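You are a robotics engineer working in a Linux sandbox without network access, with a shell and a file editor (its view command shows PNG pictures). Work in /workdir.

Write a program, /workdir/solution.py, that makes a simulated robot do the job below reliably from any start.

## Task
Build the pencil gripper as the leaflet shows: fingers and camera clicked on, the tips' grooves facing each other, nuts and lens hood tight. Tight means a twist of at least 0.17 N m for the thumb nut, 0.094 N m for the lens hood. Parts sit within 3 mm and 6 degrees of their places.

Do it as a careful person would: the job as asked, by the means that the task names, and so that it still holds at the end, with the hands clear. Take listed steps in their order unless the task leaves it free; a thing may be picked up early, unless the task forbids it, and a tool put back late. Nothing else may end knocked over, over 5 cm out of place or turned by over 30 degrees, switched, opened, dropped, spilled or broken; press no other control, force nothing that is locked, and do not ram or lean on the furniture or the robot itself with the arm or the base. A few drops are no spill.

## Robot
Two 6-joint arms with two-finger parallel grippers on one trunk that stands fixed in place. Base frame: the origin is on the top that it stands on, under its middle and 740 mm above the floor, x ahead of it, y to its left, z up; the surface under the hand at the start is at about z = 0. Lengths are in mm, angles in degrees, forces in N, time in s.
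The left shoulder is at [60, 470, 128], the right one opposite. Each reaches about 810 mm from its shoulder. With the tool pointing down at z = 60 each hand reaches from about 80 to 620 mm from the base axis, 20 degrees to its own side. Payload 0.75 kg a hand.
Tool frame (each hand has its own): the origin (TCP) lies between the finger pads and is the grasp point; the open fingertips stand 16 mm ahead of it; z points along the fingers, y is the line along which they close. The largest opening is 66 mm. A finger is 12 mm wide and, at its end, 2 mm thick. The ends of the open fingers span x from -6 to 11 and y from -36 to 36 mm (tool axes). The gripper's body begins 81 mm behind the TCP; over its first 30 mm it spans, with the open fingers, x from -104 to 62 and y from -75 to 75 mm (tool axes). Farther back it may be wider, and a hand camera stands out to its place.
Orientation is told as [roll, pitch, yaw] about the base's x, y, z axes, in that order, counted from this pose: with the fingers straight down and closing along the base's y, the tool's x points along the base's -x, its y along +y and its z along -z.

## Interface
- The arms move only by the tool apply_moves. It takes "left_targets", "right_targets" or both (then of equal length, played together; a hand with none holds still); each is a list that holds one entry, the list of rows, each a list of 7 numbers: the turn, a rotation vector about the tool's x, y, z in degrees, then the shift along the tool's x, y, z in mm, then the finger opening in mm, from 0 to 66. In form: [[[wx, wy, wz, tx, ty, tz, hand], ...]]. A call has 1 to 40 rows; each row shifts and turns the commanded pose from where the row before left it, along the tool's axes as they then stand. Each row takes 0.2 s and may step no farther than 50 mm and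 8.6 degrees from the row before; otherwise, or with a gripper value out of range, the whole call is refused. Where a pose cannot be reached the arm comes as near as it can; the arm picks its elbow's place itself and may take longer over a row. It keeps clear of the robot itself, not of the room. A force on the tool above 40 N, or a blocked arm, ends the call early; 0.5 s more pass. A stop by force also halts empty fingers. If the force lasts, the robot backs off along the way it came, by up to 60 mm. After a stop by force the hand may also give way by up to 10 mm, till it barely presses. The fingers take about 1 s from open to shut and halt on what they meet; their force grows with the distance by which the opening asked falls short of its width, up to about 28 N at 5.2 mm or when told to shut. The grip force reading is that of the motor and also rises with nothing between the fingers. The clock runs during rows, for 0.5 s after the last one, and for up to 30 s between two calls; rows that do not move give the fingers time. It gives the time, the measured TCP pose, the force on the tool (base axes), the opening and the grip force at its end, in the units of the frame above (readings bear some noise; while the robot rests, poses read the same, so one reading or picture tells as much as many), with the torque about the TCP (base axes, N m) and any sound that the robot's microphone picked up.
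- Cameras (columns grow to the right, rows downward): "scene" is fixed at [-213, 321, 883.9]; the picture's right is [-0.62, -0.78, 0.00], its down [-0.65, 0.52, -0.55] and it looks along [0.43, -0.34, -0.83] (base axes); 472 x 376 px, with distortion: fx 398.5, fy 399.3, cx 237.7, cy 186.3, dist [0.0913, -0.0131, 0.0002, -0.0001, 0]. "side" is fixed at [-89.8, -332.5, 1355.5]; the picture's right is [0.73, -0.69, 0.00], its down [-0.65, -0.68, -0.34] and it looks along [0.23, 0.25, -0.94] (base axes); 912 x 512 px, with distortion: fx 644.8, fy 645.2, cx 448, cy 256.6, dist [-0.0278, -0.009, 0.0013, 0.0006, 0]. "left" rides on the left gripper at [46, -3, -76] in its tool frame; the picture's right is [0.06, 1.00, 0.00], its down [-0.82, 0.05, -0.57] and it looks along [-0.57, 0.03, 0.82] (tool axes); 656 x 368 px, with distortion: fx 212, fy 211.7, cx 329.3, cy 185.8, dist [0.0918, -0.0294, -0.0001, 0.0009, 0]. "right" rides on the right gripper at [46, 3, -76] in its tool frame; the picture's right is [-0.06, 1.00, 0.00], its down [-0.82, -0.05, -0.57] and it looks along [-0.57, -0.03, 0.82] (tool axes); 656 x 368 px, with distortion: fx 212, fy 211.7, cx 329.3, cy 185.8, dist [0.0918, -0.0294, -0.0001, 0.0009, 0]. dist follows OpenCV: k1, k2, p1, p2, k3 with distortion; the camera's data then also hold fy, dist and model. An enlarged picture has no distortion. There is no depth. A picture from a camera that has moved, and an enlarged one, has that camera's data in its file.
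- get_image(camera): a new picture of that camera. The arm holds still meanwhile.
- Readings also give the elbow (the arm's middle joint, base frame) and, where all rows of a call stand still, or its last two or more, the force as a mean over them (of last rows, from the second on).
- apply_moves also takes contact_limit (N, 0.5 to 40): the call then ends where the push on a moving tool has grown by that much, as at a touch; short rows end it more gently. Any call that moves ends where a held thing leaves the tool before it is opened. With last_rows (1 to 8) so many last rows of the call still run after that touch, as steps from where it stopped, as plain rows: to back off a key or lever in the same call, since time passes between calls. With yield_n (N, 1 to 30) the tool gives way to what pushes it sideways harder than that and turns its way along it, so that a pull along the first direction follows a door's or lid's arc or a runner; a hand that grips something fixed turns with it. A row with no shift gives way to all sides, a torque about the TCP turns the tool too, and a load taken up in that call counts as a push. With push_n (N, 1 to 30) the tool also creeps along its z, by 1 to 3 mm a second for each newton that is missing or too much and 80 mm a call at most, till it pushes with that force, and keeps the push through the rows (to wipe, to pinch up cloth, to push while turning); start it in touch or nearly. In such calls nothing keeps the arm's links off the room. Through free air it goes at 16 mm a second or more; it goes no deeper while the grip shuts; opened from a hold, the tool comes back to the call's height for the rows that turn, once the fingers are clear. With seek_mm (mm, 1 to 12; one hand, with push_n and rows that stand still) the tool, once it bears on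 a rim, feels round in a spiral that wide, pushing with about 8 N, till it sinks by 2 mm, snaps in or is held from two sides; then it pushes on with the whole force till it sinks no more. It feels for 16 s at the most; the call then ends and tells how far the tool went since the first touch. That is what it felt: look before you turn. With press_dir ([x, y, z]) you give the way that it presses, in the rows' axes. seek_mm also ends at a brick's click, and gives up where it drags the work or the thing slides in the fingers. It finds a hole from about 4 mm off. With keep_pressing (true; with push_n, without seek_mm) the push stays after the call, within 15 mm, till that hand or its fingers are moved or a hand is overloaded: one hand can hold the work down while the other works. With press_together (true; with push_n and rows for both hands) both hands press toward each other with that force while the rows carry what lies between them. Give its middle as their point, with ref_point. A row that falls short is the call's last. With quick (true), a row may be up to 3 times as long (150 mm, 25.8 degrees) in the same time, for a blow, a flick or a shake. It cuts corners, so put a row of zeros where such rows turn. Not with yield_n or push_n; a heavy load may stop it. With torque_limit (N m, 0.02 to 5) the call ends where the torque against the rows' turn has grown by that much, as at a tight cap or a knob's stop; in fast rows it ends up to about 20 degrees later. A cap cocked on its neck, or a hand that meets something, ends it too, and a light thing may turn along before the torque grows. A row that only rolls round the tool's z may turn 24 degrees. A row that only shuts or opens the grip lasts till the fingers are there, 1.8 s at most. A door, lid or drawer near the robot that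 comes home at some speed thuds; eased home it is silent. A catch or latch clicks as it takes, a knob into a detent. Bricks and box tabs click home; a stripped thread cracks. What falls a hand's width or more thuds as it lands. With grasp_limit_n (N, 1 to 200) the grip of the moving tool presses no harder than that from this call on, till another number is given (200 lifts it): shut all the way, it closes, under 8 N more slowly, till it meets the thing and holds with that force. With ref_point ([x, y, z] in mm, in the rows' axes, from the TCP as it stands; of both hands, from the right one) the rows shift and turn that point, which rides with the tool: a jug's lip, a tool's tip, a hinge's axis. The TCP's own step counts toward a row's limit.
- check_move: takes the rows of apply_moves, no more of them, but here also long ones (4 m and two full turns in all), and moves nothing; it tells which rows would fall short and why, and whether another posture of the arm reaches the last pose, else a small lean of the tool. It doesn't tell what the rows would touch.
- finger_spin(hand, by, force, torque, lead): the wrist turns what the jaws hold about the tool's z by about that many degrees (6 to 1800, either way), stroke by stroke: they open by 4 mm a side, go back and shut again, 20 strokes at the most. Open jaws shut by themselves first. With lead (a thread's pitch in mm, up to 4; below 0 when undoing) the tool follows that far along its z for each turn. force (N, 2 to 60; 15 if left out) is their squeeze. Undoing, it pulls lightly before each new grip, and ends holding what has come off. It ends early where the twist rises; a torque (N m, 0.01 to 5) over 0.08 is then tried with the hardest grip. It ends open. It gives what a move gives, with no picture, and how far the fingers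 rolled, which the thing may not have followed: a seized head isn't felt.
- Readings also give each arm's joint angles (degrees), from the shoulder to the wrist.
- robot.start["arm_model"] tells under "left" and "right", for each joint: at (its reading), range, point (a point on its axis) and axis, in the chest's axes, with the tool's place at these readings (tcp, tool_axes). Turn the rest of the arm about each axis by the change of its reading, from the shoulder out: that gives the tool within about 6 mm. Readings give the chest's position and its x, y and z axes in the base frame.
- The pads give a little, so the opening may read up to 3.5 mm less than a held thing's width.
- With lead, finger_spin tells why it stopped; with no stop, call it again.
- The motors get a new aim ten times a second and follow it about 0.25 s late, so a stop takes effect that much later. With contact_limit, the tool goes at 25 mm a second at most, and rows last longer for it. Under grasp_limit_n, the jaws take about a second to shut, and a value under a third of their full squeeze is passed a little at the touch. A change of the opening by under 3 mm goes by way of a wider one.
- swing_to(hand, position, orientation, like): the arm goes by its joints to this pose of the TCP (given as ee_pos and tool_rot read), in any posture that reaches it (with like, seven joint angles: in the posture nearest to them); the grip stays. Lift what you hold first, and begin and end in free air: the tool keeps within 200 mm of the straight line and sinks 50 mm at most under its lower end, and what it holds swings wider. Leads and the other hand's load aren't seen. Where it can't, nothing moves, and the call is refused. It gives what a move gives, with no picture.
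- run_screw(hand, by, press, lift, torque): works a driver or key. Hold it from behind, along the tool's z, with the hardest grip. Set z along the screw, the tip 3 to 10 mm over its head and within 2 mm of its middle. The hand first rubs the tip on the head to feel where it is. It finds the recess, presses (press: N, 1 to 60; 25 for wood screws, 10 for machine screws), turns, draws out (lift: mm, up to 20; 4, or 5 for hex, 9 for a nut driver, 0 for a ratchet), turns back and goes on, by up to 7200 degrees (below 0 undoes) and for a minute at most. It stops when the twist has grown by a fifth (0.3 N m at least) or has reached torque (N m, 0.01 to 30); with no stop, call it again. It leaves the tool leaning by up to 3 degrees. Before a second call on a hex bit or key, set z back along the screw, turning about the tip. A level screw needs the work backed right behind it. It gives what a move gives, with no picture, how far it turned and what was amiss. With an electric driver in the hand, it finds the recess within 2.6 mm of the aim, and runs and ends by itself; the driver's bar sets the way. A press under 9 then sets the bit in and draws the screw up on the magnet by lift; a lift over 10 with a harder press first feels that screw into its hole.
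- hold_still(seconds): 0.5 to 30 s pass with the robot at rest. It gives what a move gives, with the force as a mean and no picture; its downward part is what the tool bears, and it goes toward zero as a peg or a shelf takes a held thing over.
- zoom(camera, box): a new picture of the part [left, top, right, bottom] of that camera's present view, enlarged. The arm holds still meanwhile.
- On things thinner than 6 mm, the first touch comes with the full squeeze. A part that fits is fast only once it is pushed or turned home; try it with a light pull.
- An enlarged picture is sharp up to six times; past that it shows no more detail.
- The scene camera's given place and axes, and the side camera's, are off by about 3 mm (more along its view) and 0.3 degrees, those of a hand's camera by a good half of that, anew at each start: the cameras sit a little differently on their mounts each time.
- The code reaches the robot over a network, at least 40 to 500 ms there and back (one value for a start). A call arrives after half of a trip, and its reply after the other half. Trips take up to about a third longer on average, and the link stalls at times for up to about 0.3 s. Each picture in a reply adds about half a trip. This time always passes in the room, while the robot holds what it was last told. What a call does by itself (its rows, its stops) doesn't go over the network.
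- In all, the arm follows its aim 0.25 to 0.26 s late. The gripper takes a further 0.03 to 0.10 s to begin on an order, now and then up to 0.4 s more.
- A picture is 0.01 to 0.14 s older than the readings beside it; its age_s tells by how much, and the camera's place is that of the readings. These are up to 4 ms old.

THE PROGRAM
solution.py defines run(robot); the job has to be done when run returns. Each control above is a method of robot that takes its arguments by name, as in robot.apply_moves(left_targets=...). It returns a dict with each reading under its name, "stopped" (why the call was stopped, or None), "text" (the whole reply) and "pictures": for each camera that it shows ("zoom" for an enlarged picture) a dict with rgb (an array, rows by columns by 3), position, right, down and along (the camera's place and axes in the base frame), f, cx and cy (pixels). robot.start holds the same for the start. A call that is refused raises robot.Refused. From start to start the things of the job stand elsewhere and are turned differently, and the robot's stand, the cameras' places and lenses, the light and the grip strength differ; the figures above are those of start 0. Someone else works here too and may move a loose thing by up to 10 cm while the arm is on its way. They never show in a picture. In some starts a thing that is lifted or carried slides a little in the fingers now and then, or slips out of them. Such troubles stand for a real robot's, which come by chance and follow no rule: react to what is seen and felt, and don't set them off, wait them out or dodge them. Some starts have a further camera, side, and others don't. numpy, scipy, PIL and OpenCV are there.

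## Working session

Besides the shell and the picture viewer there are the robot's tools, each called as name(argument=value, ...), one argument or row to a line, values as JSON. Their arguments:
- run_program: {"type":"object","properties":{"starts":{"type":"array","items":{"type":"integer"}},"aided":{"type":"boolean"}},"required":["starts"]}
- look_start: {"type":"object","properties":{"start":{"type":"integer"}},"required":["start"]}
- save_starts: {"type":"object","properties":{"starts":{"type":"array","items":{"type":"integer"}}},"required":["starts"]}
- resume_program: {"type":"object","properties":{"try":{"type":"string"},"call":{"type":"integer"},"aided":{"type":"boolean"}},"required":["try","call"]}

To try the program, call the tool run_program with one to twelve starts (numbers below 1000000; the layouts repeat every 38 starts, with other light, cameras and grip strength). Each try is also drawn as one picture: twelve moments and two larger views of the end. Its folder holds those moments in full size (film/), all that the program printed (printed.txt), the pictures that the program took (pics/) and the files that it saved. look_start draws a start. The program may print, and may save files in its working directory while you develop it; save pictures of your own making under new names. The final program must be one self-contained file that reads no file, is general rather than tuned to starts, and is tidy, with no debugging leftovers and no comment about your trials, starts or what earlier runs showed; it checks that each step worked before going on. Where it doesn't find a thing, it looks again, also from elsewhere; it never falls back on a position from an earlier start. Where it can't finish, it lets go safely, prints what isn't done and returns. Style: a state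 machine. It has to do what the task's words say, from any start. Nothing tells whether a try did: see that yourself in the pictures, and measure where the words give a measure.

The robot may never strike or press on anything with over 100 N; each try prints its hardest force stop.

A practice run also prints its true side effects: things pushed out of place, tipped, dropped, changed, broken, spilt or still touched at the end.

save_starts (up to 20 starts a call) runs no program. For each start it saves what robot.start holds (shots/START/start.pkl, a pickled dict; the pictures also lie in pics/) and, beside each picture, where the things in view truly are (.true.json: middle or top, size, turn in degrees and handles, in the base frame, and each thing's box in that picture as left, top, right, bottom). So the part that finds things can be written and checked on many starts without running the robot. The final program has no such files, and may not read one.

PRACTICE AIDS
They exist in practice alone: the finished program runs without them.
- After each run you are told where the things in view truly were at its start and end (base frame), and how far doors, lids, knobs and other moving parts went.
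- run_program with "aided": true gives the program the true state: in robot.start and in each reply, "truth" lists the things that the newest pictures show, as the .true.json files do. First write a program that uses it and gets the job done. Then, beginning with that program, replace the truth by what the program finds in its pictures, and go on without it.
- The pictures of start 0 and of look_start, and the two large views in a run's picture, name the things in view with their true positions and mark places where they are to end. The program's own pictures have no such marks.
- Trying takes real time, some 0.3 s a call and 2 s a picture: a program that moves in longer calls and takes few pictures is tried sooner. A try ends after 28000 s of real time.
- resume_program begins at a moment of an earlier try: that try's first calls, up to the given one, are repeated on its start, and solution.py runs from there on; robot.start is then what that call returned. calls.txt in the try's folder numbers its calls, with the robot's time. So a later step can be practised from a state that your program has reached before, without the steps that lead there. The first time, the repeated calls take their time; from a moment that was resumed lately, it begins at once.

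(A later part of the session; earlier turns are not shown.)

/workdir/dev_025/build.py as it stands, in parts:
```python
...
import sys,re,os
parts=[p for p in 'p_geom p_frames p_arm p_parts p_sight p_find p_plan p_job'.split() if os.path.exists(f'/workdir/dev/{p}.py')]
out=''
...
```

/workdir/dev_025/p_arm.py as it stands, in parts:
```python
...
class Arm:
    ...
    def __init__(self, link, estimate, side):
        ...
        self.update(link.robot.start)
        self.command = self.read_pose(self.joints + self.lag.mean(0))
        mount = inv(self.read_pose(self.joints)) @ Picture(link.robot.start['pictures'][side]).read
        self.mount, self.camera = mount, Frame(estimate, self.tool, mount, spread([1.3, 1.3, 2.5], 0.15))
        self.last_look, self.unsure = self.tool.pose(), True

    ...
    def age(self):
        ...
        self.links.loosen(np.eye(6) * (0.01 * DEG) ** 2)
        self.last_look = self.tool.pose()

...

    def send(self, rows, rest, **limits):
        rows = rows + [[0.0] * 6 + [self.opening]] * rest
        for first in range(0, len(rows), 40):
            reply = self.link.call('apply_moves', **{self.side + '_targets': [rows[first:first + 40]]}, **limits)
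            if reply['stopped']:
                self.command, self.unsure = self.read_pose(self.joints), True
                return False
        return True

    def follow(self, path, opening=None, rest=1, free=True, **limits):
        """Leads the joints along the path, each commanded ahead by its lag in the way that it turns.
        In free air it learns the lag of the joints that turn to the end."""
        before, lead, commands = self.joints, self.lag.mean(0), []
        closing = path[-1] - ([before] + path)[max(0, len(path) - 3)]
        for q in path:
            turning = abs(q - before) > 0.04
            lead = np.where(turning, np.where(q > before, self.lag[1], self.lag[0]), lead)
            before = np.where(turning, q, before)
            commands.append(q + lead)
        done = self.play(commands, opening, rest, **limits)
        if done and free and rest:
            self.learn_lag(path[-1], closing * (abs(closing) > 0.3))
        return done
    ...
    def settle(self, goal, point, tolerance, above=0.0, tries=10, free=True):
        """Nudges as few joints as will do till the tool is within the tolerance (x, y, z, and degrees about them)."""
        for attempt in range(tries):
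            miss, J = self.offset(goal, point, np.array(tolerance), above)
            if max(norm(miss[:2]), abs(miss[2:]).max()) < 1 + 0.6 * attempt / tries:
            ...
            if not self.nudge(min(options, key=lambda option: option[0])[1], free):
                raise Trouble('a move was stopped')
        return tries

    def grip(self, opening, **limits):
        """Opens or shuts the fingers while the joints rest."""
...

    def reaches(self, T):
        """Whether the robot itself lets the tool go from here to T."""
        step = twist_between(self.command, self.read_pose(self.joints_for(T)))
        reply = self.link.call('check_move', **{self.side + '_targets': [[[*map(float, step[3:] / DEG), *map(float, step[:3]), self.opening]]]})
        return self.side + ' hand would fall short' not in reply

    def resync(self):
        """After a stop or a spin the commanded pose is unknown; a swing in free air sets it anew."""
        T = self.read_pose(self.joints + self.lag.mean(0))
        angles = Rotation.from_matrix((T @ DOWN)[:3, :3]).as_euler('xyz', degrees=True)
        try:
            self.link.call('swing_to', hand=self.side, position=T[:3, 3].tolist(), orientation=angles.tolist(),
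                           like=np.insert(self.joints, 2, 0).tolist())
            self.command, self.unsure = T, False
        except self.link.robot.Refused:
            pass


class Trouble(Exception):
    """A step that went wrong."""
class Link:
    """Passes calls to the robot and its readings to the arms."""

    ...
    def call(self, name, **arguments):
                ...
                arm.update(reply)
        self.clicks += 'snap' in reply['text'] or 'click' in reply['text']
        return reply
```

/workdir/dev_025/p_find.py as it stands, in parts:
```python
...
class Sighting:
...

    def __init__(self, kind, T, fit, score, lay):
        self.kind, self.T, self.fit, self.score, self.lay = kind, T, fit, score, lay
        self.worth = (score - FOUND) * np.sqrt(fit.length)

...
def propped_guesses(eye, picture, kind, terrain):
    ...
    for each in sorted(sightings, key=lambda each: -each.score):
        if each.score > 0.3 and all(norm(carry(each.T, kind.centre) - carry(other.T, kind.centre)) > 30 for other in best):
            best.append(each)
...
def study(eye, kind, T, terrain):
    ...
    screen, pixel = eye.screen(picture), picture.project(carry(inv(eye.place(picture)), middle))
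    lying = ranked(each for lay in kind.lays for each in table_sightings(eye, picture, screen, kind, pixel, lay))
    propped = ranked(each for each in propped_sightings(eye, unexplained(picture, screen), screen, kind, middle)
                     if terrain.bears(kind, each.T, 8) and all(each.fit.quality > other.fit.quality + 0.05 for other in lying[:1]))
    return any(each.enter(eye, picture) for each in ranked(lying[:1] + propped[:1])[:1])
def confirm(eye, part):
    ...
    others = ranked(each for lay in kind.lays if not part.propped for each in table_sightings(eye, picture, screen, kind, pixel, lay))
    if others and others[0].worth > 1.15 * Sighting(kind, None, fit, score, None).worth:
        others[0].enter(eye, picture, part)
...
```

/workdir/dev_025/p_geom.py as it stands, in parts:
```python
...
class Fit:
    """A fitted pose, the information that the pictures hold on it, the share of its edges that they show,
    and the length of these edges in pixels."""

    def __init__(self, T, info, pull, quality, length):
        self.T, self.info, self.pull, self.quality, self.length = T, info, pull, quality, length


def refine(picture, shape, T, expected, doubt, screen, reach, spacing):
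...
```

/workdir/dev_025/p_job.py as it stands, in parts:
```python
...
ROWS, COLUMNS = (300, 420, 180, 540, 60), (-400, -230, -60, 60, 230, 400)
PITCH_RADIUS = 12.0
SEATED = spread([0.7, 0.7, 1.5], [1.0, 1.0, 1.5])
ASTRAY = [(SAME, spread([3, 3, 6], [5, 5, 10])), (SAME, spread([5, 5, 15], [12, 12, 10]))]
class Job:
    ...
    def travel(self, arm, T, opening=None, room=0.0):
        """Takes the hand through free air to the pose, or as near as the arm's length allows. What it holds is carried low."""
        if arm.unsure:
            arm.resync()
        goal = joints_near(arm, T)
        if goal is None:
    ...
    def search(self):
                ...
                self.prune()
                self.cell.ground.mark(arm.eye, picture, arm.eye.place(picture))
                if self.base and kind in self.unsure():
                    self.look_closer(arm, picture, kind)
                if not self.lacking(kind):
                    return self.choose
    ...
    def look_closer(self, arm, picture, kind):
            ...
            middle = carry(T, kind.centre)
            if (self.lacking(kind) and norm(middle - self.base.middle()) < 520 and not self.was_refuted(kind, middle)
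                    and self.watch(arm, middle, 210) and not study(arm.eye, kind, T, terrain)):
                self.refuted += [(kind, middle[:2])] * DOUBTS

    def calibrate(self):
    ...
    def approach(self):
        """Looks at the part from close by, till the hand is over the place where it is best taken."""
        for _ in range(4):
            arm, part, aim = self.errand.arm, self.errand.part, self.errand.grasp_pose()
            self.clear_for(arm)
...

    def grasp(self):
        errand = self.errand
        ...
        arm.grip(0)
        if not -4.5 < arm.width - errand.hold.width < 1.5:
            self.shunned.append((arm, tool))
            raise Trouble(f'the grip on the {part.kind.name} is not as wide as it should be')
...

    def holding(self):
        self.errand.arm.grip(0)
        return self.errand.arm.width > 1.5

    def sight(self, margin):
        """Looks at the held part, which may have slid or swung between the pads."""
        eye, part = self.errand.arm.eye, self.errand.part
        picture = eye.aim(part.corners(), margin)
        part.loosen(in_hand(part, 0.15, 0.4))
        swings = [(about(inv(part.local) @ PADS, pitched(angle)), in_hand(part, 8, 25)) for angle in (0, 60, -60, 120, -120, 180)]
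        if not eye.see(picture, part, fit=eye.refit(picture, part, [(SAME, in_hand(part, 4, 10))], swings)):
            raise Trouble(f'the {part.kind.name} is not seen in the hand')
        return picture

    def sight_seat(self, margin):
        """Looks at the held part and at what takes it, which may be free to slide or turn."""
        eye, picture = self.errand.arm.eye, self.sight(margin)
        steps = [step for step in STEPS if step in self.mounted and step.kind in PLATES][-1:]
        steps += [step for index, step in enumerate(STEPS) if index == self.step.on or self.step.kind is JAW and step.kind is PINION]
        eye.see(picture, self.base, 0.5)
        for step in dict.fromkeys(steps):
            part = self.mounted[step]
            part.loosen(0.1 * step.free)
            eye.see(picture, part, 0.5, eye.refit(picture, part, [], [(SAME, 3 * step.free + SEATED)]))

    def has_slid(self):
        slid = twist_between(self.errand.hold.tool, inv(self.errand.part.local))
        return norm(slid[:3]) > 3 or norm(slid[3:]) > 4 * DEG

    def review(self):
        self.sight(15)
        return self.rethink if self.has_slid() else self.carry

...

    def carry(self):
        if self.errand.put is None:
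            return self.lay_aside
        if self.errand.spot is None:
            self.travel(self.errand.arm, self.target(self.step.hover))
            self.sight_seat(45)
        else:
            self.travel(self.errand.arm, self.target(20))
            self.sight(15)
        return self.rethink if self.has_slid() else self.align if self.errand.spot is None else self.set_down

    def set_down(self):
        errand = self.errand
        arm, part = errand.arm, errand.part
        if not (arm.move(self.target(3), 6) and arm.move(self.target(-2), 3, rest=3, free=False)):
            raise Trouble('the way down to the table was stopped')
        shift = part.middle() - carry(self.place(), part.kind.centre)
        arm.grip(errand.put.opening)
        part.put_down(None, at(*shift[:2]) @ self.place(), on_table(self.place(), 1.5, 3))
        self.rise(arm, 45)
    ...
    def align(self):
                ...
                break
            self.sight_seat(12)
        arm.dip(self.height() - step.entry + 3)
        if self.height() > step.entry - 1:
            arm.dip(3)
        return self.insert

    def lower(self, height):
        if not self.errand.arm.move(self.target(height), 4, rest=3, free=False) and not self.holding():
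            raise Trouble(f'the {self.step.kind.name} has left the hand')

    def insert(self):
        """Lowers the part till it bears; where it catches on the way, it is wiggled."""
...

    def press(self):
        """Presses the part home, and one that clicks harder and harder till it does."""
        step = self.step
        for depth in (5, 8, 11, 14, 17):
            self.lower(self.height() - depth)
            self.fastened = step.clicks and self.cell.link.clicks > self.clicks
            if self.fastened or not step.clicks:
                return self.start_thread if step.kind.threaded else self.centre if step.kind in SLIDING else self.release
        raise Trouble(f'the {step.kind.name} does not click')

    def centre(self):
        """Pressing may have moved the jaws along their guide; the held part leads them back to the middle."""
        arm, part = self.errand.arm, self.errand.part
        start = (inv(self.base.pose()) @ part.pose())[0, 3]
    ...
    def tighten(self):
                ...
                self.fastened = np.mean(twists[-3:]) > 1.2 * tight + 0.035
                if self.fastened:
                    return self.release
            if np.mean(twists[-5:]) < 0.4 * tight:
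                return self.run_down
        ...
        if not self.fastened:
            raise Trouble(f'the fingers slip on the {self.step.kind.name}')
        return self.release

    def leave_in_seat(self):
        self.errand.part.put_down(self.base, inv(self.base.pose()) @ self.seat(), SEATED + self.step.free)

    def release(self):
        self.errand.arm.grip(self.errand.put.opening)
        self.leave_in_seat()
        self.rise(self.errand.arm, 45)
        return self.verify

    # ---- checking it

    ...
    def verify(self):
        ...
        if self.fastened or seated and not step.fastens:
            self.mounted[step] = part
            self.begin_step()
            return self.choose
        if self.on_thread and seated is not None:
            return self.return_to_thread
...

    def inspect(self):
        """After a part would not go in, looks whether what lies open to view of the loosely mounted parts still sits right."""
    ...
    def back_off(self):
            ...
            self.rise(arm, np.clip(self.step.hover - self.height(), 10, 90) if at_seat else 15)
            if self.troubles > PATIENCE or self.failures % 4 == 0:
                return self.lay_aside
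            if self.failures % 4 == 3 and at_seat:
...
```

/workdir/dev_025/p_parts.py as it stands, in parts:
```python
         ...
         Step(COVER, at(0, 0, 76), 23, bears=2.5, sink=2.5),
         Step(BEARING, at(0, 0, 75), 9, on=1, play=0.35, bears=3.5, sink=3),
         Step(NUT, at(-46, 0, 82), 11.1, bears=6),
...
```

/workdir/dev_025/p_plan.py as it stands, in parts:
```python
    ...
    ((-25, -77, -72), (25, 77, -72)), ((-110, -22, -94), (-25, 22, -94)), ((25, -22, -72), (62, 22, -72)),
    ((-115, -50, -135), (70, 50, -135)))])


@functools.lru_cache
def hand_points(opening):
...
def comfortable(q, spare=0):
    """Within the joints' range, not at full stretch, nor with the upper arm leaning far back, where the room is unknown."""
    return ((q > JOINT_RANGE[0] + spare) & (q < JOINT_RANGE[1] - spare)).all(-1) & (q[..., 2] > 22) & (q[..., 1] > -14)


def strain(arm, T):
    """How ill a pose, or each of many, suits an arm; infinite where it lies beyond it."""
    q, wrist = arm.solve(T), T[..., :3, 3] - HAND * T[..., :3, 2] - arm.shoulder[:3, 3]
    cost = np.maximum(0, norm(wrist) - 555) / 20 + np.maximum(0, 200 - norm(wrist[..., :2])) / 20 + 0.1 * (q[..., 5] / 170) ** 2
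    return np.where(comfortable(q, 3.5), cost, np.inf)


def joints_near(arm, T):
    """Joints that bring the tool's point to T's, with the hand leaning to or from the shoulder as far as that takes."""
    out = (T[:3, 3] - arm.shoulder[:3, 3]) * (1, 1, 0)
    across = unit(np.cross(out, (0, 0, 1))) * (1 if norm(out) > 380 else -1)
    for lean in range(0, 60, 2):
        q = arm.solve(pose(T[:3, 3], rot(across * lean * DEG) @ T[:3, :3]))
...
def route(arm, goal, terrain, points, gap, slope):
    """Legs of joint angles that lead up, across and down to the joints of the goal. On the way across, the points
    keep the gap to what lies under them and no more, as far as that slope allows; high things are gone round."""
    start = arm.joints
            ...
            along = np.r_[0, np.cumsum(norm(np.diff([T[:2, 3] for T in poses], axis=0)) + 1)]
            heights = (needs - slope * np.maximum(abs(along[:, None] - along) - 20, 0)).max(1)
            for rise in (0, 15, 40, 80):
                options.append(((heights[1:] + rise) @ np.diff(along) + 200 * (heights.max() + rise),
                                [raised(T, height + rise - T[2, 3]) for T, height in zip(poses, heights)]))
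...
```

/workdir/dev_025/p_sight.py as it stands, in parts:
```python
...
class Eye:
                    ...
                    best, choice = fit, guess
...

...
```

```bash
cd /workdir/dev && cat > /tmp/e.py <<'EOF'
import sys;sys.path.insert(0,'/workdir/dev')
from ed import *
A,S,F,P,J,K='p_arm.py','p_sight.py','p_find.py','p_plan.py','p_job.py','p_parts.py'
# ---- arm
sub(A,"self.last_look, self.unsure = self.tool.pose(), True","self.last_look = self.tool.pose()")
cut(A,"    def send(self","    def follow(",'''    def send(self, rows, rest, **limits):
        """Tells whether the arm got through the rows. A stop, or a row that falls short, changes the commanded pose."""
        rows, short = rows + [[0.0] * 6 + [self.opening]] * rest, False
        for first in range(0, len(rows), 40):
            reply = self.link.call('apply_moves', **{self.side + '_targets': [rows[first:first + 40]]}, **limits)
            short |= 'out of reach' in reply['text']
            if reply['stopped']:
                break
        done = not reply['stopped'] and not (short and norm((self.command - self.resting())[:3, 3]) > 20)
        if reply['stopped'] and 'torque_limit' in limits:
            self.command = self.read_pose(self.joints)
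        elif reply['stopped'] or short:
            self.resync()
        if 'left the tool' in reply['text']:
            raise Trouble('a part has left the hand')
        return done

    def resting(self):
        """The command under which the joints stay as they are."""
        return self.read_pose(self.joints + self.lag.mean(0))

''')
sub(A,"self.command = self.read_pose(self.joints + self.lag.mean(0))\n        mount","self.command = self.resting()\n        mount")
cut(A,"    def resync(self):","class Trouble",'''    def resync(self):
        """Rows only add to the commanded pose; a swing on the spot sets it anew."""
        self.command = self.resting()
        angles = Rotation.from_matrix((self.command @ DOWN)[:3, :3]).as_euler('xyz', degrees=True)
        with contextlib.suppress(self.link.robot.Refused):
            self.link.call('swing_to', hand=self.side, position=self.command[:3, 3].tolist(), orientation=angles.tolist(),
                           like=np.insert(self.joints, 2, 0).tolist())


''')
sub(A,'''        for attempt in range(tries):
            miss, J = self.offset(''','''        miss = self.miss(goal, point)
        if norm(miss[:3]) > 25 or norm(miss[3:]) > 15:
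            raise Trouble('the hand is far from its goal')
        for attempt in range(tries):
            miss, J = self.offset(''')
sub(A,'''"""Passes calls to the robot and its readings to the arms."""''','''"""Passes calls to the robot and its readings to the arms, and counts the catches that are heard to take or let go."""''')
sub(A,"self.clicks += 'snap' in reply['text'] or 'click' in reply['text']","sounds = reply['text'].partition('heard:')[2].partition('\\n')[0]\n        self.clicks += sounds.count('snap') + sounds.count('click') - sounds.count('pop')")
# ---- sight
sub('p_geom.py',"        self.T, self.info, self.pull, self.quality, self.length = T, info, pull, quality, length\n","        self.T, self.info, self.pull, self.quality, self.length = T, info, pull, quality, length\n        self.worth = (quality - 0.3) * np.sqrt(length)\n")
sub('p_geom.py',"and the length of these edges in pixels.\"\"\"","and the length of these edges in pixels. A fit with more edges to show is worth more.\"\"\"")
sub(S,"if fit.quality > max(best.quality + 0.05, FOUND) and fit.length > 0.5 * best.length:","if fit.quality > max(best.quality + 0.03, FOUND) and fit.worth > 1.15 * best.worth:")
sub(S,'''    def accept(self, picture''','''    def strays(self, picture, thing):
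        """How far from where it is expected the thing shows."""
        return norm(carry(self.place(picture) @ self.fit(picture, thing).T, thing.kind.centre) - thing.middle())

    def accept(self, picture''')
# ---- find
sub(F,"    lying = ranked(each for lay in kind.lays for each in table_sightings(eye, picture, screen, kind, pixel, lay))\n",
"""    lying = ranked(each for lay in kind.lays for each in table_sightings(eye, picture, screen, kind, pixel, lay)
                   if not any(thing.holds(each.middle, 0) for thing in eye.cell.things))
""")
sub(F,"    def __init__(self, kind, T, fit, score, lay):\n        self.kind, self.T, self.fit, self.score, self.lay = kind, T, fit, score, lay\n        self.worth = (score - FOUND) * np.sqrt(fit.length)",
"    def __init__(self, kind, T, fit, score, lay):\n        self.kind, self.T, self.fit, self.score, self.lay = kind, T, fit, score, lay\n        self.middle, self.worth = carry(T, kind.centre), (score - FOUND) * np.sqrt(fit.length)")
sub(F,"norm(carry(each.T, kind.centre) - carry(other.T, kind.centre)) > 30","norm(each.middle - other.middle) > 30")
sub(F,"Sighting(kind, None, fit, score, None)","Sighting(kind, part.pose(), fit, score, None)")
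# ---- plan
sub(P,"(q[..., 2] > 22)","(q[..., 2] > 24)")
cut(P,"def strain(","def joints_near",'''def strain(arm, T):
    """How ill a pose, or each of many, suits an arm; infinite where it lies beyond it.
    The robot keeps the hand well off the arm's own pedestal."""
    q, wrist = arm.solve(T), T[..., :3, 3] - HAND * T[..., :3, 2] - arm.shoulder[:3, 3]
    x, y, z = np.moveaxis((T @ HAND_ENDS)[..., :3, :], -2, 0)
    room = (np.hypot(x - arm.shoulder[0, 3], y - arm.shoulder[1, 3]) + 0.2 * np.maximum(0, z - 60)).min(-1)
    cost = (np.maximum(0, norm(wrist) - 555) / 20 + np.maximum(0, 200 - norm(wrist[..., :2])) / 20
            + (np.maximum(0, 122 - room) / 6) ** 2 + 0.1 * (q[..., 5] / 170) ** 2)
    return np.where(comfortable(q, 3.5), cost, np.inf)


''')
sub(P,"    ((-115, -50, -135), (70, 50, -135)))])\n","""    ((-115, -50, -135), (70, 50, -135)))])
HAND_ENDS = np.array([(x, side * y, z, 1) for side in (-1, 1) for x, y, z in (
    (3, 35, 16), (-26, 67, -52), (31, 67, -52), (-25, 77, -72), (25, 77, -72), (62, 22, -72))]).T
""")
sub(P,'''            heights = (needs - slope * np.maximum(abs(along[:, None] - along) - 20, 0)).max(1)
            for rise in (0, 15, 40, 80):
                options.append(((heights[1:] + rise) @ np.diff(along) + 200 * (heights.max() + rise),
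                                [raised(T, height + rise - T[2, 3]) for T, height in zip(poses, heights)]))
''','''            for steep, rise in itertools.product((0, 2), (0, 15, 40, 80)):
                heights = rise + (needs - (slope + steep) * np.maximum(abs(along[:, None] - along) - 20, 0)).max(1)
                options.append(((steep, heights[1:] @ np.diff(along) + 200 * heights.max()),
                                [raised(T, height - T[2, 3]) for T, height in zip(poses, heights)]))
''')
sub(P,"as far as that slope allows; high things are gone round.","as far as that slope allows, or else a steep one;\n    high things are gone round.")
sub(K,"bears=3.5, sink=3)","bears=3.5, sink=3.5)")
# ---- job
sub(J,'''        if arm.unsure:
            arm.resync()
''','')
sub(J,'''            raise Trouble('a move was stopped')

    def rise(''','''            raise Trouble('a move was stopped')
        arm.resync()

    def rise(''')
sub(J,'''                self.cell.ground.mark(arm.eye, picture, arm.eye.place(picture))
                if self.base and kind in self.unsure():
                    self.look_closer(arm, picture, kind)
''','''                camera = arm.eye.place(picture)
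                self.cell.ground.mark(arm.eye, picture, camera)
                if self.base and kind in self.unsure():
                    self.look_closer(arm, picture, kind)
                    self.cell.ground.mark(arm.eye, picture, camera)
''')
sub(J,'''            if (self.lacking(kind) and norm(middle - self.base.middle()) < 520 and not self.was_refuted(kind, middle)
                    and self.watch(arm, middle, 210) and not study(arm.eye, kind, T, terrain)):
                self.refuted += [(kind, middle[:2])] * DOUBTS
''','''            if (kind in self.unsure() and norm(middle - self.base.middle()) < 520 and not self.was_refuted(kind, middle)
                    and self.watch(arm, middle, 210) and not study(arm.eye, kind, T, terrain)):
                self.refuted += [(kind, middle[:2])] * DOUBTS
        self.prune()
''')
cut(J,"        for _ in range(4):\n            arm, part, aim","    def grasp(self)",'''        for _ in range(6):
            arm, part, aim = self.errand.arm, self.errand.part, self.errand.grasp_pose()
            self.clear_for(arm)
            self.travel(arm, raised(aim, 45), WIDEST)
            if not confirm(arm.eye, part):
                self.forget(part)
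                raise Trouble(f'the {part.kind.name} is not where it was')
            if not self.plan([part]):
                break
            if self.errand.arm is arm and nearness(aim, self.errand.grasp_pose()) > 0.4:
                if arm.reaches(self.errand.grasp_pose(), self.errand.take.opening):
                    return self.grasp
                self.shunned += [(arm, self.errand.grasp_pose())] * 2
                self.plan([part])
        self.shunned.append((arm, aim))
        raise Trouble(f'the hand does not get to the {part.kind.name}')

''')
sub(A,'''    def reaches(self, T):
        """Whether the robot itself lets the tool go from here to T."""''','''    def reaches(self, T, opening):
        """Whether the robot itself lets the tool go from here to T."""''')
sub(A,"*map(float, step[:3]), self.opening]]]})","*map(float, step[:3]), float(opening)]]]})")
sub(J,"        if not -4.5 < arm.width - errand.hold.width < 1.5:\n","        if not self.grip_fits():\n")
cut(J,"    def holding(self):","    def has_slid(self)",'''    def holding(self):
        self.errand.arm.grip(0)
        return self.errand.arm.width > 1.5

    def grip_fits(self):
        """Whether the fingers are as far apart as the hold asks; the pads give a little."""
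        return -4.5 < self.errand.arm.width - self.errand.hold.width < 1.5

    def sight(self, margin, swings=()):
        """Looks at the held part, which may have slid between the pads, or swung by one of these angles."""
        eye, part = self.errand.arm.eye, self.errand.part
        picture = eye.aim(part.corners(), margin)
        part.loosen(in_hand(part, 0.15, 0.4))
        if eye.strays(picture, part) > 2:
            part.loosen(in_hand(part, 4, 10))
        swings = [(about(inv(part.local) @ PADS, pitched(angle)), in_hand(part, 8, 25)) for angle in swings]
        if not eye.see(picture, part, fit=eye.refit(picture, part, [(SAME, in_hand(part, 4, 10))], swings)):
            raise Trouble(f'the {part.kind.name} is not seen in the hand')
        return picture

    def sight_seat(self, margin, moved=0.1):
        """Looks at the held part and at what takes it, which may have moved by this share of its freedom to slide or turn."""
        eye, picture = self.errand.arm.eye, self.sight(margin)
        steps = [step for step in STEPS if step in self.mounted and step.kind in PLATES][-1:]
        steps += [step for index, step in enumerate(STEPS) if index == self.step.on or self.step.kind is JAW and step.kind is PINION]
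        eye.see(picture, self.base, 0.5)
        for step in dict.fromkeys(steps):
            part = self.mounted[step]
            part.loosen(moved * step.free)
            eye.see(picture, part, 0.5, eye.refit(picture, part, [], [(SAME, 3 * step.free + SEATED)] * step.free.any()))

''')
sub(J,"[(SAME, 3 * step.free + SEATED)] * step.free.any()","[(SAME, 3 * step.free + SEATED)] if step.free.any() else []")
sub(J,'''    def review(self):
        self.sight(15)
''','''    def review(self):
        self.sight(15, (0, 60, -60, 120, -120, 180))
''')
cut(J,"    def carry(self):","    def set_down(self)",'''    def carry(self):
        """Brings the part over its place. It hides a tenon under it, so one that can slide is looked at from aside first."""
        errand, step = self.errand, self.step
        if errand.put is None:
            return self.lay_aside
        if errand.spot is not None:
            self.travel(errand.arm, self.target(20))
            self.sight(15)
            return self.rethink if self.has_slid() else self.set_down
        if step.kind in SLIDING and STEPS[step.on].kind in SLIDING:
            above = self.target(step.hover + 15)
            self.travel(errand.arm, pose(-28 * unit(above[:3, 0] * (1, 1, 0))) @ above)
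            self.sight_seat(28, 1.0)
        if not self.has_slid():
            self.travel(errand.arm, self.target(step.hover))
            self.sight_seat(45)
        return self.rethink if self.has_slid() else self.align

''')
sub(J,'''            self.sight_seat(12)
        arm.dip(''','''            self.sight_seat(12)
            if self.has_slid():
                return self.rethink
        arm.dip(''')
cut(J,"    def lower(self, height):","    def insert(self)",'''    def lower(self, height):
        self.errand.arm.move(self.target(height), 4, rest=3, free=False)

''')
cut(J,"    def press(self):","    def centre(self)",'''    def press(self):
        """Presses the part home, and one that clicks harder and harder till it does."""
        step = self.step
        for depth in PRESSES:
            self.lower(self.height() - depth)
            self.fastened = step.clicks and self.cell.link.clicks > self.clicks
            if self.height() < -3.2 and not self.fastened:
                raise Trouble(f'the {step.kind.name} has gone down beside its seat')
            if self.fastened or not step.clicks:
                return self.start_thread if step.kind.threaded else self.centre if step.kind in SLIDING else self.release
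        raise Trouble(f'the {step.kind.name} does not click')

''')
sub(J,"PITCH_RADIUS = 12.0\n","PITCH_RADIUS, PRESSES = 12.0, (5, 8, 11, 14, 17)\n")
sub(J,'''                if self.fastened:
                    return self.release
            if np.mean''','''                if self.fastened:
                    return self.leave_thread
            if np.mean''')
sub(J,'''            raise Trouble(f'the fingers slip on the {self.step.kind.name}')
        return self.release
''','''            raise Trouble(f'the fingers slip on the {self.step.kind.name}')
        return self.leave_thread

    def leave_thread(self):
        """Lets go without a pull. If what carries the thread was heard to come out of its catch, it is pressed home first."""
        arm = self.errand.arm
        for depth in PRESSES:
            if self.cell.link.clicks < self.clicks:
                arm.move(raised(arm.pose(), -depth), 4, rest=3, free=False)
                arm.grip(0)
        arm.play([], self.errand.put.opening, rest=3)
        return self.release
''')
sub(J,'''            self.mounted[step] = part
            self.begin_step()
''','''            self.mounted[step] = part
            self.bed_down(step, part)
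            self.begin_step()
''')
sub(J,'''    def inspect(self):''','''    def bed_down(self, step, part):
        """A part in its seat lies at the seat's height, and a plate lies level."""
        level = at(*part.local[:2, 3], step.seat[2, 3], yaw_of(part.local))
        sureness = np.diag(np.r_[0, 0, 1 / 0.25, np.ones(2) * (step.kind in PLATES) / (0.2 * DEG), 0] ** 2)
        self.cell.estimate.learn(self.base, part, level, sureness, np.zeros(6), 0)

    def inspect(self):''')
sub(J,"            if self.troubles > PATIENCE or self.failures % 4 == 0:\n","            if self.troubles > PATIENCE or self.failures % 4 == 0 or not self.grip_fits():\n")
sub('x_debug.py',"tighten release verify","tighten leave_thread release verify")
sub('x_debug.py',"if not l.startswith(('left','right','chest','t:','stops so far','chest'))]","if not l.startswith(('left','right','chest','t:','stops so far','chest')) or 'out of reach' in l]")
EOF
python /tmp/e.py && python build.py && python -m pyflakes ../solution.py 2>&1 | head; cat tjob.py; cat fake.py | head -60
```

```text
2462 lines
python3.13: No module named pyflakes
# blind kinematic dry run of the whole job on a saved start: truth + guessed extras, no vision
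import sys,pickle,os,json,time,io,contextlib
os.makedirs('/tmp/fake',exist_ok=True);os.chdir('/tmp/fake');sys.path.insert(0,'/workdir/dev')
ns={};exec(compile(open('/workdir/solution.py').read(),'solution.py','exec'),ns);globals().update(ns)
KN={k.name:k for k in KINDS};KN.update({'gripper motor':MOTOR,'wrist camera':CAMERA})
class Fake:
    class Refused(Exception): pass
    def __init__(s,S):
        s.start=pickle.load(open(f'/workdir/shots/{S}/start.pkl','rb'));s.r={k:v for k,v in s.start.items() if k!='pictures'};s.r['stopped']=None;s.r['text']='';s.n=0;s.t=0
        s.T={a:at(60,-470*g,128.2)@linkage(g,np.delete(s.r[a+'_joint angles'],2))[0] for a,g in(('left',-1),('right',1))}
    def out(s):
        for a,g in(('left',-1),('right',1)):
            q=solve_joints(g,inv(at(60,-470*g,128.2))@s.T[a]);q=q-JOINT_LAG.mean(0)*0;T=at(60,-470*g,128.2)@linkage(g,q)[0]
            s.r[a+'_joint angles']=np.insert(q,2,0);s.r[a+'_ee_pos']=T[:3,3];s.r[a+'_tool_rot']=Rotation.from_matrix((T@DOWN)[:3,:3]).as_euler('xyz',degrees=True);s.r[a+'_mean force']=[0,0,0]
            s.r[a+'_wrist_torque']=[0,0,.4 if 'torque_limit' not in s.k else .05]
        s.r['text']='heard: snap';s.n+=1
        return dict(s.r)
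    def apply_moves(s,**k):
        s.k=k
        for a in s.T:
            for row in k.get(a+'_targets',[[]])[0]:
                assert norm(np.array(row[:2]))<8.6 and norm(np.array(row[3:6]))<50;s.t+=.2
                s.T[a]=twisted(s.T[a],np.r_[row[3:6],np.array(row[:3])*DEG]);s.r[a+'_gripper_width']=row[6] or s.job.errand.hold.width-1
        s.r['stopped']='torque' if 'torque_limit' in k and getattr(s.job,'turned',0)>600 else None
        return s.out()
    def swing_to(s,**k): s.k=k;return s.out()
    def check_move(s,**k): return {'text':''}
    def zoom(s,camera,box): return {'text':'','pictures':{'zoom':s.start['pictures'][camera]}}
    def get_image(s,camera): return {'text':'','pictures':{camera:s.start['pictures'][camera]}}
JOINT_LAG[:]=0;LAG_RANGE[:]=0
Eye.see=lambda *a,**k:True;Eye.refit=lambda *a:None;Eye.aim=lambda *a:None;ns['confirm']=lambda *a:True;ns['proof']=lambda *a:1;Eye.screen=lambda *a:None;Eye.refit=lambda *a:Fit(SAME,0,0,1,100)
def main(S,edit=None):
    R=Fake(S);j=R.job=Job(R);c=j.cell;L=pickle.load(open(f'/workdir/dev/layouts/{S}.pkl','rb'))
    for name,T in L['things']:
        t=c.add(KN[name],T,spread(.1,.1));t.score=.9;t.resting=t.kind.rest is not None
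    c.ground.seen,c.ground.bare=L['seen'],L['bare'];c.ground.rebuild();j.survey=j.choose
    if edit: edit(j)
    log=[];g=j.grasp
    def grasp():
        e=j.errand;log.append(f"{e.arm.side[0]}:{e.part.kind.name.split()[-1]}({e.cost:.0f},{lean_of(e.hold.tool):.0f})"+('' if e.spot is None else f'>{e.spot[:2,3].round()}{np.degrees(np.arccos(np.clip(e.spot[2,2],-1,1))):.0f}'));return g()
    j.grasp=grasp;t=time.process_time();b=io.StringIO()
    with contextlib.redirect_stdout(b): j.run()
    print(S,'%.0fs cpu %d calls'%(time.process_time()-t,R.n),' '.join(log),'|',b.getvalue().replace('\n','; '),flush=True)
if __name__=='__main__':
    for S in sys.argv[1:]: main(int(S))
# crude stand-in robot, to catch slips of the pen before a real try
import sys,pickle,os,runpy;sys.path.insert(0,'/workdir/dev')
from p_arm import *
class Fake:
    class Refused(Exception): pass
    def __init__(s):
        s.start=pickle.load(open('/workdir/shots/0/start.pkl','rb'));s.r={k:v for k,v in s.start.items() if k!='pictures'};s.r['stopped']=None;s.r['text']=''
        s.T={a:at(60,-470*g,128.2)@linkage(g,np.delete(s.r[a+'_joint angles'],2))[0] for a,g in(('left',-1),('right',1))}
    def out(s):
        for a,g in(('left',-1),('right',1)):
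            q=solve_joints(g,inv(at(60,-470*g,128.2))@s.T[a]);q=q-JOINT_LAG.mean(0);T=at(60,-470*g,128.2)@linkage(g,q)[0]
            s.r[a+'_joint angles']=np.insert(q,2,0);s.r[a+'_ee_pos']=T[:3,3];s.r[a+'_tool_rot']=Rotation.from_matrix((T@DOWN)[:3,:3]).as_euler('xyz',degrees=True);s.r[a+'_mean force']=[0,0,0]
        return dict(s.r)
    def apply_moves(s,**k):
        for a in s.T:
            for row in k.get(a+'_targets',[[]])[0]:
                assert norm(np.array(row[:3]))<8.6 and norm(np.array(row[3:6]))<50
                s.T[a]=twisted(s.T[a],np.r_[row[3:6],np.array(row[:3])*DEG]);s.r[a+'_gripper_width']=row[6]
        return s.out()
    def swing_to(s,**k): return s.out()
    finger_spin=hold_still=swing_to
    def pic(s,c):
        p=dict(s.start['pictures'][c])
        if c in s.T:
            T0=pose(s.start[c+'_ee_pos'],Rotation.from_euler('xyz',s.start[c+'_tool_rot'],degrees=True).as_matrix())@DOWN;D=(s.T[c]@inv(T0))[:3,:3]
            for k in('right','down','along'): p[k]=D@p[k]
        return p
    def get_image(s,camera): return {'pictures':{camera:s.pic(camera)}}
    def zoom(s,camera,box): return {'pictures':{'zoom':s.pic(camera)}}
os.chdir('/tmp/fake');runpy.run_path('/workdir/solution.py')['run'](Fake());print('ran')
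```

```bash
cd /workdir/dev && export OMP_NUM_THREADS=1 OPENBLAS_NUM_THREADS=1 && sed -i 's/^Eye.see=lambda/Eye.strays=lambda *a:0;Eye.see=lambda/' tjob.py && ls layouts && (timeout 550 python tjob.py 1 2 3 4 5 > /tmp/o1 2>&1 & timeout 550 python tjob.py 6 7 8 9 10 > /tmp/o2 2>&1; wait; cat /tmp/o1 /tmp/o2)
```

```text
1.pkl
10.pkl
2.pkl
3.pkl
4.pkl
5.pkl
6.pkl
7.pkl
8.pkl
9.pkl
Traceback (most recent call last):
  File "/workdir/dev/tjob.py", line 45, in <module>
    for S in sys.argv[1:]: main(int(S))
                           ~~~~^^^^^^^^
  File "/workdir/dev/tjob.py", line 42, in main
    with contextlib.redirect_stdout(b): j.run()
                                        ~~~~~^^
  File "solution.py", line 1804, in run
    state = state()
  File "solution.py", line 1972, in search
    moved = [thing for thing in see_again(arm.eye, picture) if thing is not self.base]
                                ~~~~~~~~~^^^^^^^^^^^^^^^^^^
  File "solution.py", line 1289, in see_again
    share = eye.in_view(picture, thing)
  File "solution.py", line 1189, in in_view
    return (shown & (self.screen(picture, [thing]).cast(picture.rays(pixels))[0] > points[:, 2])).mean() if shown.any() else 0.0
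                     ^^^^^^^^^^^^^^^^^^^^^^^^^^^^^^^^^^
AttributeError: 'NoneType' object has no attribute 'cast'
Traceback (most recent call last):
  File "/workdir/dev/tjob.py", line 45, in <module>
    for S in sys.argv[1:]: main(int(S))
                           ~~~~^^^^^^^^
  File "/workdir/dev/tjob.py", line 42, in main
    with contextlib.redirect_stdout(b): j.run()
                                        ~~~~~^^
  File "solution.py", line 1804, in run
    state = state()
  File "solution.py", line 1972, in search
    moved = [thing for thing in see_again(arm.eye, picture) if thing is not self.base]
                                ~~~~~~~~~^^^^^^^^^^^^^^^^^^
  File "solution.py", line 1289, in see_again
    share = eye.in_view(picture, thing)
  File "solution.py", line 1189, in in_view
    return (shown & (self.screen(picture, [thing]).cast(picture.rays(pixels))[0] > points[:, 2])).mean() if shown.any() else 0.0
                     ^^^^^^^^^^^^^^^^^^^^^^^^^^^^^^^^^^
AttributeError: 'NoneType' object has no attribute 'cast'
```

```bash
cd /workdir/dev && export OMP_NUM_THREADS=1 OPENBLAS_NUM_THREADS=1 && python - <<'EOF'
import re
s=open('tjob.py').read()
s=s.replace("    with contextlib.redirect_stdout(b): j.run()\n","    j.search=j.finish\n    with contextlib.redirect_stdout(b): j.run()\n")
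open('tjob.py','w').write(s)
EOF
(timeout 550 python tjob.py 1  > /tmp/o1 2>&1 & timeout 550 python tjob.py 6 > /tmp/o2 2>&1; wait; cat /tmp/o1 /tmp/o2)
```

```text
1 3s cpu 69 calls l:board(0,0) | the driver board has gone down beside its seat; the driver board has gone down beside its seat; the driver board has gone down beside its seat; the driver board has gone down beside its seat; not mounted: driver board, motor, light ring, motor shell, jaw guide, pinion, toothed jaw, toothed jaw, slotted cover, ball bearing, thumb nut, thumb nut, gripper finger, gripper finger, grooved tip, grooved tip, camera post, camera, lens hood; 
6 4s cpu 68 calls l:board(2,16) | the driver board has gone down beside its seat; the driver board has gone down beside its seat; the driver board has gone down beside its seat; the driver board has gone down beside its seat; not mounted: driver board, motor, light ring, motor shell, jaw guide, pinion, toothed jaw, toothed jaw, slotted cover, ball bearing, thumb nut, thumb nut, gripper finger, gripper finger, grooved tip, grooved tip, camera post, camera, lens hood; 
```

```bash
cd /workdir/dev && export OMP_NUM_THREADS=1 OPENBLAS_NUM_THREADS=1 && sed -i 's/^def main(S,edit=None):/_h=Job.height;Job.height=lambda s:max(_h(s),0)\ndef main(S,edit=None):/' tjob.py
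(timeout 550 python tjob.py 1 2 3 4 5 > /tmp/o1 2>&1 & timeout 550 python tjob.py 6 7 8 9 10 > /tmp/o2 2>&1; wait; cat /tmp/o1 /tmp/o2)
```

```text
1 30s cpu 633 calls l:board(0,0) l:motor(2,16) l:ring(1,8) l:shell(0,0) l:guide(1,8) l:pinion(1,0) r:jaw(3,0)>[165.  25.]0 l:jaw(0,0) r:jaw(4,24) l:cover(0,0) l:bearing(3,24) l:nut(1,0) r:nut(3,0)>[165.   0.]0 l:nut(0,0) r:finger(4,0)>[165.  26.]0 l:finger(1,0) r:finger(4,0)>[165.  24.]0 l:finger(1,0) l:tip(1,0) r:tip(7,32)>[190.  25.]0 l:tip(0,0) l:post(1,8) l:camera(0,0) l:hood(0,0) | the gripper is built; 
2 17s cpu 573 calls l:board(1,8) r:motor(2,16) l:ring(1,0) r:shell(1,8) l:guide(2,16) l:pinion(2,8) r:jaw(1,8) r:jaw(0,0) l:cover(1,0) l:bearing(0,0) r:nut(3,0)>[165.   0.]0 l:nut(0,0) r:nut(0,0) r:finger(2,0) r:finger(1,8) r:tip(2,16) r:tip(1,8) r:post(3,8) r:camera(2,0) r:hood(3,0) | the gripper is built; 
3 20s cpu 547 calls l:board(3,24) r:motor(0,0) r:ring(0,0) l:shell(2,16) l:guide(2,16) r:pinion(1,0) r:jaw(0,0) r:jaw(3,16) l:cover(2,16) r:bearing(2,24) r:nut(1,0) r:nut(0,0) r:finger(1,0) r:finger(1,0) r:tip(0,0) r:tip(1,8) r:post(2,8) r:camera(2,8) r:hood(0,0) | the gripper is built; 
4 19s cpu 585 calls l:board(0,0) r:motor(1,8) l:ring(2,16) r:shell(1,8) l:guide(0,0) r:pinion(2,8) r:jaw(2,16) r:jaw(1,0) l:cover(0,0) l:bearing(0,0) l:nut(0,0) l:nut(0,0) l:finger(1,0) r:finger(2,16) l:tip(1,0) r:tip(1,8) r:post(4,0)>[165.   0.]0 l:post(1,8) r:camera(3,8) r:hood(3,0)>[165.   0.]0 l:hood(0,0) | the gripper is built; 
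5 32s cpu 651 calls l:board(0,0) l:motor(2,16) l:ring(0,0) l:shell(0,0) l:guide(2,16) r:pinion(4,24) r:jaw(3,0)>[140.   0.]0 l:jaw(0,0) r:jaw(2,24) l:cover(0,0) l:bearing(0,0) r:nut(3,0)>[165.   0.]0 l:nut(0,0) r:nut(3,0)>[165.   0.]0 l:nut(0,0) l:finger(1,0) r:finger(4,0)>[165.  -0.]0 l:finger(1,0) l:tip(2,8) l:tip(3,0) l:post(4,24) r:camera(3,0)>[165.   0.]0 l:camera(0,0) r:hood(3,0)>[165.   0.]0 l:hood(0,0) | the gripper is built; 
6 18s cpu 544 calls l:board(2,16) r:motor(0,0) l:ring(2,16) l:shell(1,8) l:guide(2,16) r:pinion(2,8) r:jaw(0,0) r:jaw(0,0) l:cover(1,8) r:bearing(0,0) r:nut(0,0) r:nut(0,0) r:finger(1,0) r:finger(2,8) r:tip(0,0) r:tip(4,24) r:post(1,8) r:camera(0,0) r:hood(0,0) | the gripper is built; 
7 19s cpu 569 calls l:board(1,8) r:motor(0,0) r:ring(1,8) l:shell(0,0) l:guide(0,0) r:pinion(1,0) r:jaw(2,8) r:jaw(2,24) l:cover(0,0) l:bearing(0,0) l:nut(0,0) r:nut(0,0) r:finger(3,0) r:finger(1,0) r:tip(2,16) r:tip(1,8) r:post(6,0)>[165.   0.]0 l:post(3,8) r:camera(2,0) l:hood(3,0) | the gripper is built; 
8 18s cpu 565 calls l:board(1,8) r:motor(2,16) l:ring(1,0) r:shell(1,8) l:guide(2,16) r:pinion(1,0) r:jaw(1,8) r:jaw(0,0) l:cover(1,0) r:bearing(1,0) l:nut(2,0) r:nut(0,0) r:finger(2,8) r:finger(1,0) r:tip(2,16) r:tip(1,8) l:post(3,8) r:camera(2,0) r:hood(2,0) | the gripper is built; 
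9 15s cpu 424 calls l:board(1,8) r:motor(0,0) l:ring(1,8) l:shell(1,8) l:guide(1,8) l:pinion(1,0) r:jaw(2,8) r:jaw(4,32) l:cover(1,8) r:bearing(1,8) l:nut(1,0) r:nut(0,0) r:finger(3,16) r:finger(1,0) r:tip(2,16) r:tip(2,24) | no way was found to take the camera post to its seat; not mounted: camera post, camera, lens hood; 
10 15s cpu 547 calls l:board(2,16) r:motor(1,8) l:ring(2,16) r:shell(2,16) l:guide(2,16) r:pinion(1,0) r:jaw(0,0) r:jaw(0,0) l:cover(2,16) l:bearing(3,16) r:nut(0,0) r:nut(0,0) r:finger(1,0) r:finger(2,24) r:tip(0,0) r:tip(0,0) r:post(1,8) r:camera(0,0) r:hood(0,0) | the gripper is built; 
```

```bash
cd /workdir/dev && export OMP_NUM_THREADS=1 OPENBLAS_NUM_THREADS=1 && cat > /tmp/a.py <<'EOF'
import sys;sys.path.insert(0,'/workdir/dev')
from tjob import *
def edit(j):
    c=j.choose
    def choose():
        if j.remaining() and j.step.kind is POST:
            part=j.loose(POST)[0];print(part.pose()[:3,3],j.base.pose()[:3,3],file=sys.stderr)
            P=Planner(j.cell,[],part);print('takes',[(a.side,round(float(lean_of(h.tool))),round(float(s.cost),1)) for (a,h),s in P.takes.items()],file=sys.stderr)
            D=P.stances(j.seat(),POST.turns,j.step.entry+6,PLACING,0);print('puts',[(a.side,round(float(lean_of(h.tool))),round(float(s.cost),1)) for (a,h),s in D.items()],file=sys.stderr)
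            for a in j.cell.arms:
                for h in P.holds:
                    for t in POST.turns:
                        T=part.pose()@t@h.tool
                        if T[2,2]<-.6 and abs(T[2,1])<.25 and np.isfinite(a.solve(T)).all(): print(a.side,round(float(lean_of(T))),a.solve(T).round(),a.solve(raised(T,20)).round(),file=sys.stderr) if a.solve(T)[2]>20 and 0 else 0
            j.troubles=99
        return c()
    j.choose=choose
main(9,edit)
EOF
python /tmp/a.py 2>&1 | cut -c1-900
```

```text
[ 5.21534713e+02 -2.27010211e+02 -9.11192964e-05] [3.28950528e+02 1.21430800e+00 3.09049356e-03]
takes [('right', 0, 0.5), ('right', 8, 0.9), ('right', 8, 0.9), ('right', 16, 1.3), ('right', 16, 1.3), ('right', 24, 1.7), ('right', 24, 1.7), ('right', 32, 2.1), ('right', 32, 2.1), ('right', 40, 2.5), ('right', 40, 2.5), ('right', 45, 2.8), ('right', 45, 2.8), ('right', 50, 3.0), ('right', 50, 3.0)]
puts []
9 20s cpu 424 calls l:board(1,8) r:motor(0,0) l:ring(1,8) l:shell(1,8) l:guide(1,8) l:pinion(1,0) r:jaw(2,8) r:jaw(4,32) l:cover(1,8) r:bearing(1,8) l:nut(1,0) r:nut(0,0) r:finger(3,16) r:finger(1,0) r:tip(2,16) r:tip(2,24) | not mounted: camera post, camera, lens hood; 
```

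```bash
cd /workdir/dev && export OMP_NUM_THREADS=1 OPENBLAS_NUM_THREADS=1 && sed -i 's/(q\[\.\.\., 2\] > 24)/(q[..., 2] > 20)/' p_plan.py && python build.py && cat > /tmp/a.py <<'EOF'
import sys;sys.path.insert(0,'/workdir/dev')
from tjob import *
for bx,by in ((320,0),(324,0),(328,0),(332,0),(336,0),(320,50),(320,100),(270,100),(270,-50)):
    R=Fake(9);j=R.job=Job(R);c=j.cell;j.base=c.add(BASE,at(bx,by,0,-90),0);out=[]
    for s in STEPS:
        part=c.add(s.kind,at(200,200),0);P=Planner(c,[],part);D=P.stances(j.seat(),s.kind.turns,s.entry+6,PLACING,s.sink)
        D={k:v for k,v in D.items() if k[1].straight or not(k[1].rough or s.kind.threaded)}
        b=min(D,key=lambda k:D[k].cost+k[1].cost) if D else None
        out.append(f"{s.kind.name.split()[-1]}:{len(D)}"+(f"({D[b].cost:.1f},{lean_of(b[1].tool):.0f})" if D else ''))
        part.put(j.base,s.seat,0);j.mounted[s]=part
    print(bx,by,*out)
EOF
python /tmp/a.py 2>&1 | cut -c1-900
```

```text
2462 lines
320 0 board:50(0.0,0) motor:30(0.1,0) ring:30(0.4,8) shell:30(0.4,8) guide:30(0.4,8) pinion:24(1.1,8) jaw:108(0.4,8) jaw:125(0.0,0) cover:60(0.4,8) bearing:30(0.4,8) nut:1(0.0,0) nut:1(0.0,0) finger:122(0.4,8) finger:131(0.8,16) tip:101(0.4,8) tip:101(0.4,8) post:4(2.2,0) camera:6(1.8,0) hood:2(2.0,0)
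324 0 board:50(0.0,0) motor:30(0.1,0) ring:30(0.4,8) shell:30(0.4,8) guide:30(0.4,8) pinion:24(1.1,8) jaw:106(0.4,8) jaw:125(0.0,0) cover:60(0.4,8) bearing:30(0.4,8) nut:1(0.0,0) nut:1(0.0,0) finger:120(0.4,8) finger:127(0.8,16) tip:99(0.5,8) tip:99(0.5,8) post:4(2.3,0) camera:6(1.9,0) hood:2(2.1,0)
328 0 board:50(0.0,0) motor:30(0.2,0) ring:30(0.4,8) shell:30(0.4,8) guide:30(0.4,8) pinion:24(1.1,8) jaw:105(0.4,8) jaw:124(0.0,0) cover:60(0.4,8) bearing:30(0.4,8) nut:1(0.0,0) nut:1(0.0,0) finger:120(0.4,8) finger:127(0.8,16) tip:97(0.5,8) tip:97(0.5,8) post:4(2.4,0) camera:6(2.0,0) hood:2(2.2,0)
332 0 board:50(0.0,0) motor:30(0.2,0) ring:30(0.4,8) shell:30(0.4,8) guide:30(0.4,8) pinion:24(1.1,8) jaw:105(0.4,8) jaw:119(0.0,0) cover:60(0.4,8) bearing:30(0.4,8) nut:1(0.0,0) nut:1(0.0,0) finger:119(0.5,8) finger:126(0.8,16) tip:95(0.5,8) tip:95(0.5,8) post:2(2.5,0) camera:6(2.1,0) hood:2(2.3,0)
336 0 board:50(0.0,0) motor:30(0.3,0) ring:30(0.4,8) shell:30(0.5,8) guide:30(0.4,8) pinion:24(1.1,8) jaw:105(0.4,8) jaw:116(0.1,0) cover:60(0.4,8) bearing:30(0.4,8) nut:1(0.0,0) nut:1(0.0,0) finger:118(0.6,8) finger:126(0.8,16) tip:94(0.6,8) tip:94(0.6,8) post:2(2.6,0) camera:6(2.2,0) hood:2(2.4,0)
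320 50 board:50(0.0,0) motor:30(0.0,0) ring:29(0.0,0) shell:29(0.0,0) guide:29(0.0,0) pinion:23(0.7,0) jaw:102(0.0,0) jaw:124(0.0,0) cover:58(0.0,0) bearing:29(0.0,0) nut:1(0.0,0) nut:2(0.7,0) finger:117(0.0,0) finger:128(0.0,0) tip:94(0.0,0) tip:99(0.3,0) post:6(0.8,0) camera:7(0.0,0) hood:1(0.1,0)
320 100 board:48(0.0,0) motor:27(0.0,0) ring:26(0.0,0) shell:26(0.0,0) guide:26(0.0,0) pinion:21(0.7,0) jaw:89(0.0,0) jaw:110(0.0,0) cover:52(0.0,0) bearing:27(0.0,0) nut:1(0.0,0) nut:1(0.0,0) finger:114(0.0,0) finger:122(0.0,0) tip:81(0.0,0) tip:91(0.0,0) post:10(0.5,8) camera:9(0.0,0) hood:1(0.0,0)
270 100 board:51(0.0,0) motor:29(0.0,0) ring:27(0.0,0) shell:27(0.0,0) guide:27(0.0,0) pinion:21(0.7,0) jaw:102(0.0,0) jaw:115(0.0,0) cover:54(0.0,0) bearing:27(0.0,0) nut:1(0.0,0) nut:2(0.0,0) finger:122(0.0,0) finger:136(0.0,0) tip:94(0.0,0) tip:107(0.0,0) post:14(0.5,8) camera:15(0.0,0) hood:1(0.0,0)
270 -50 board:50(0.0,0) motor:30(0.0,0) ring:30(0.0,0) shell:30(0.0,0) guide:30(0.0,0) pinion:24(0.7,0) jaw:129(0.0,0) jaw:125(0.0,0) cover:60(0.0,0) bearing:30(0.0,0) nut:2(0.0,0) nut:1(0.0,0) finger:145(0.0,0) finger:140(0.0,0) tip:118(0.0,0) tip:113(0.0,0) post:13(0.5,8) camera:13(0.0,0) hood:1(0.0,0)
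```

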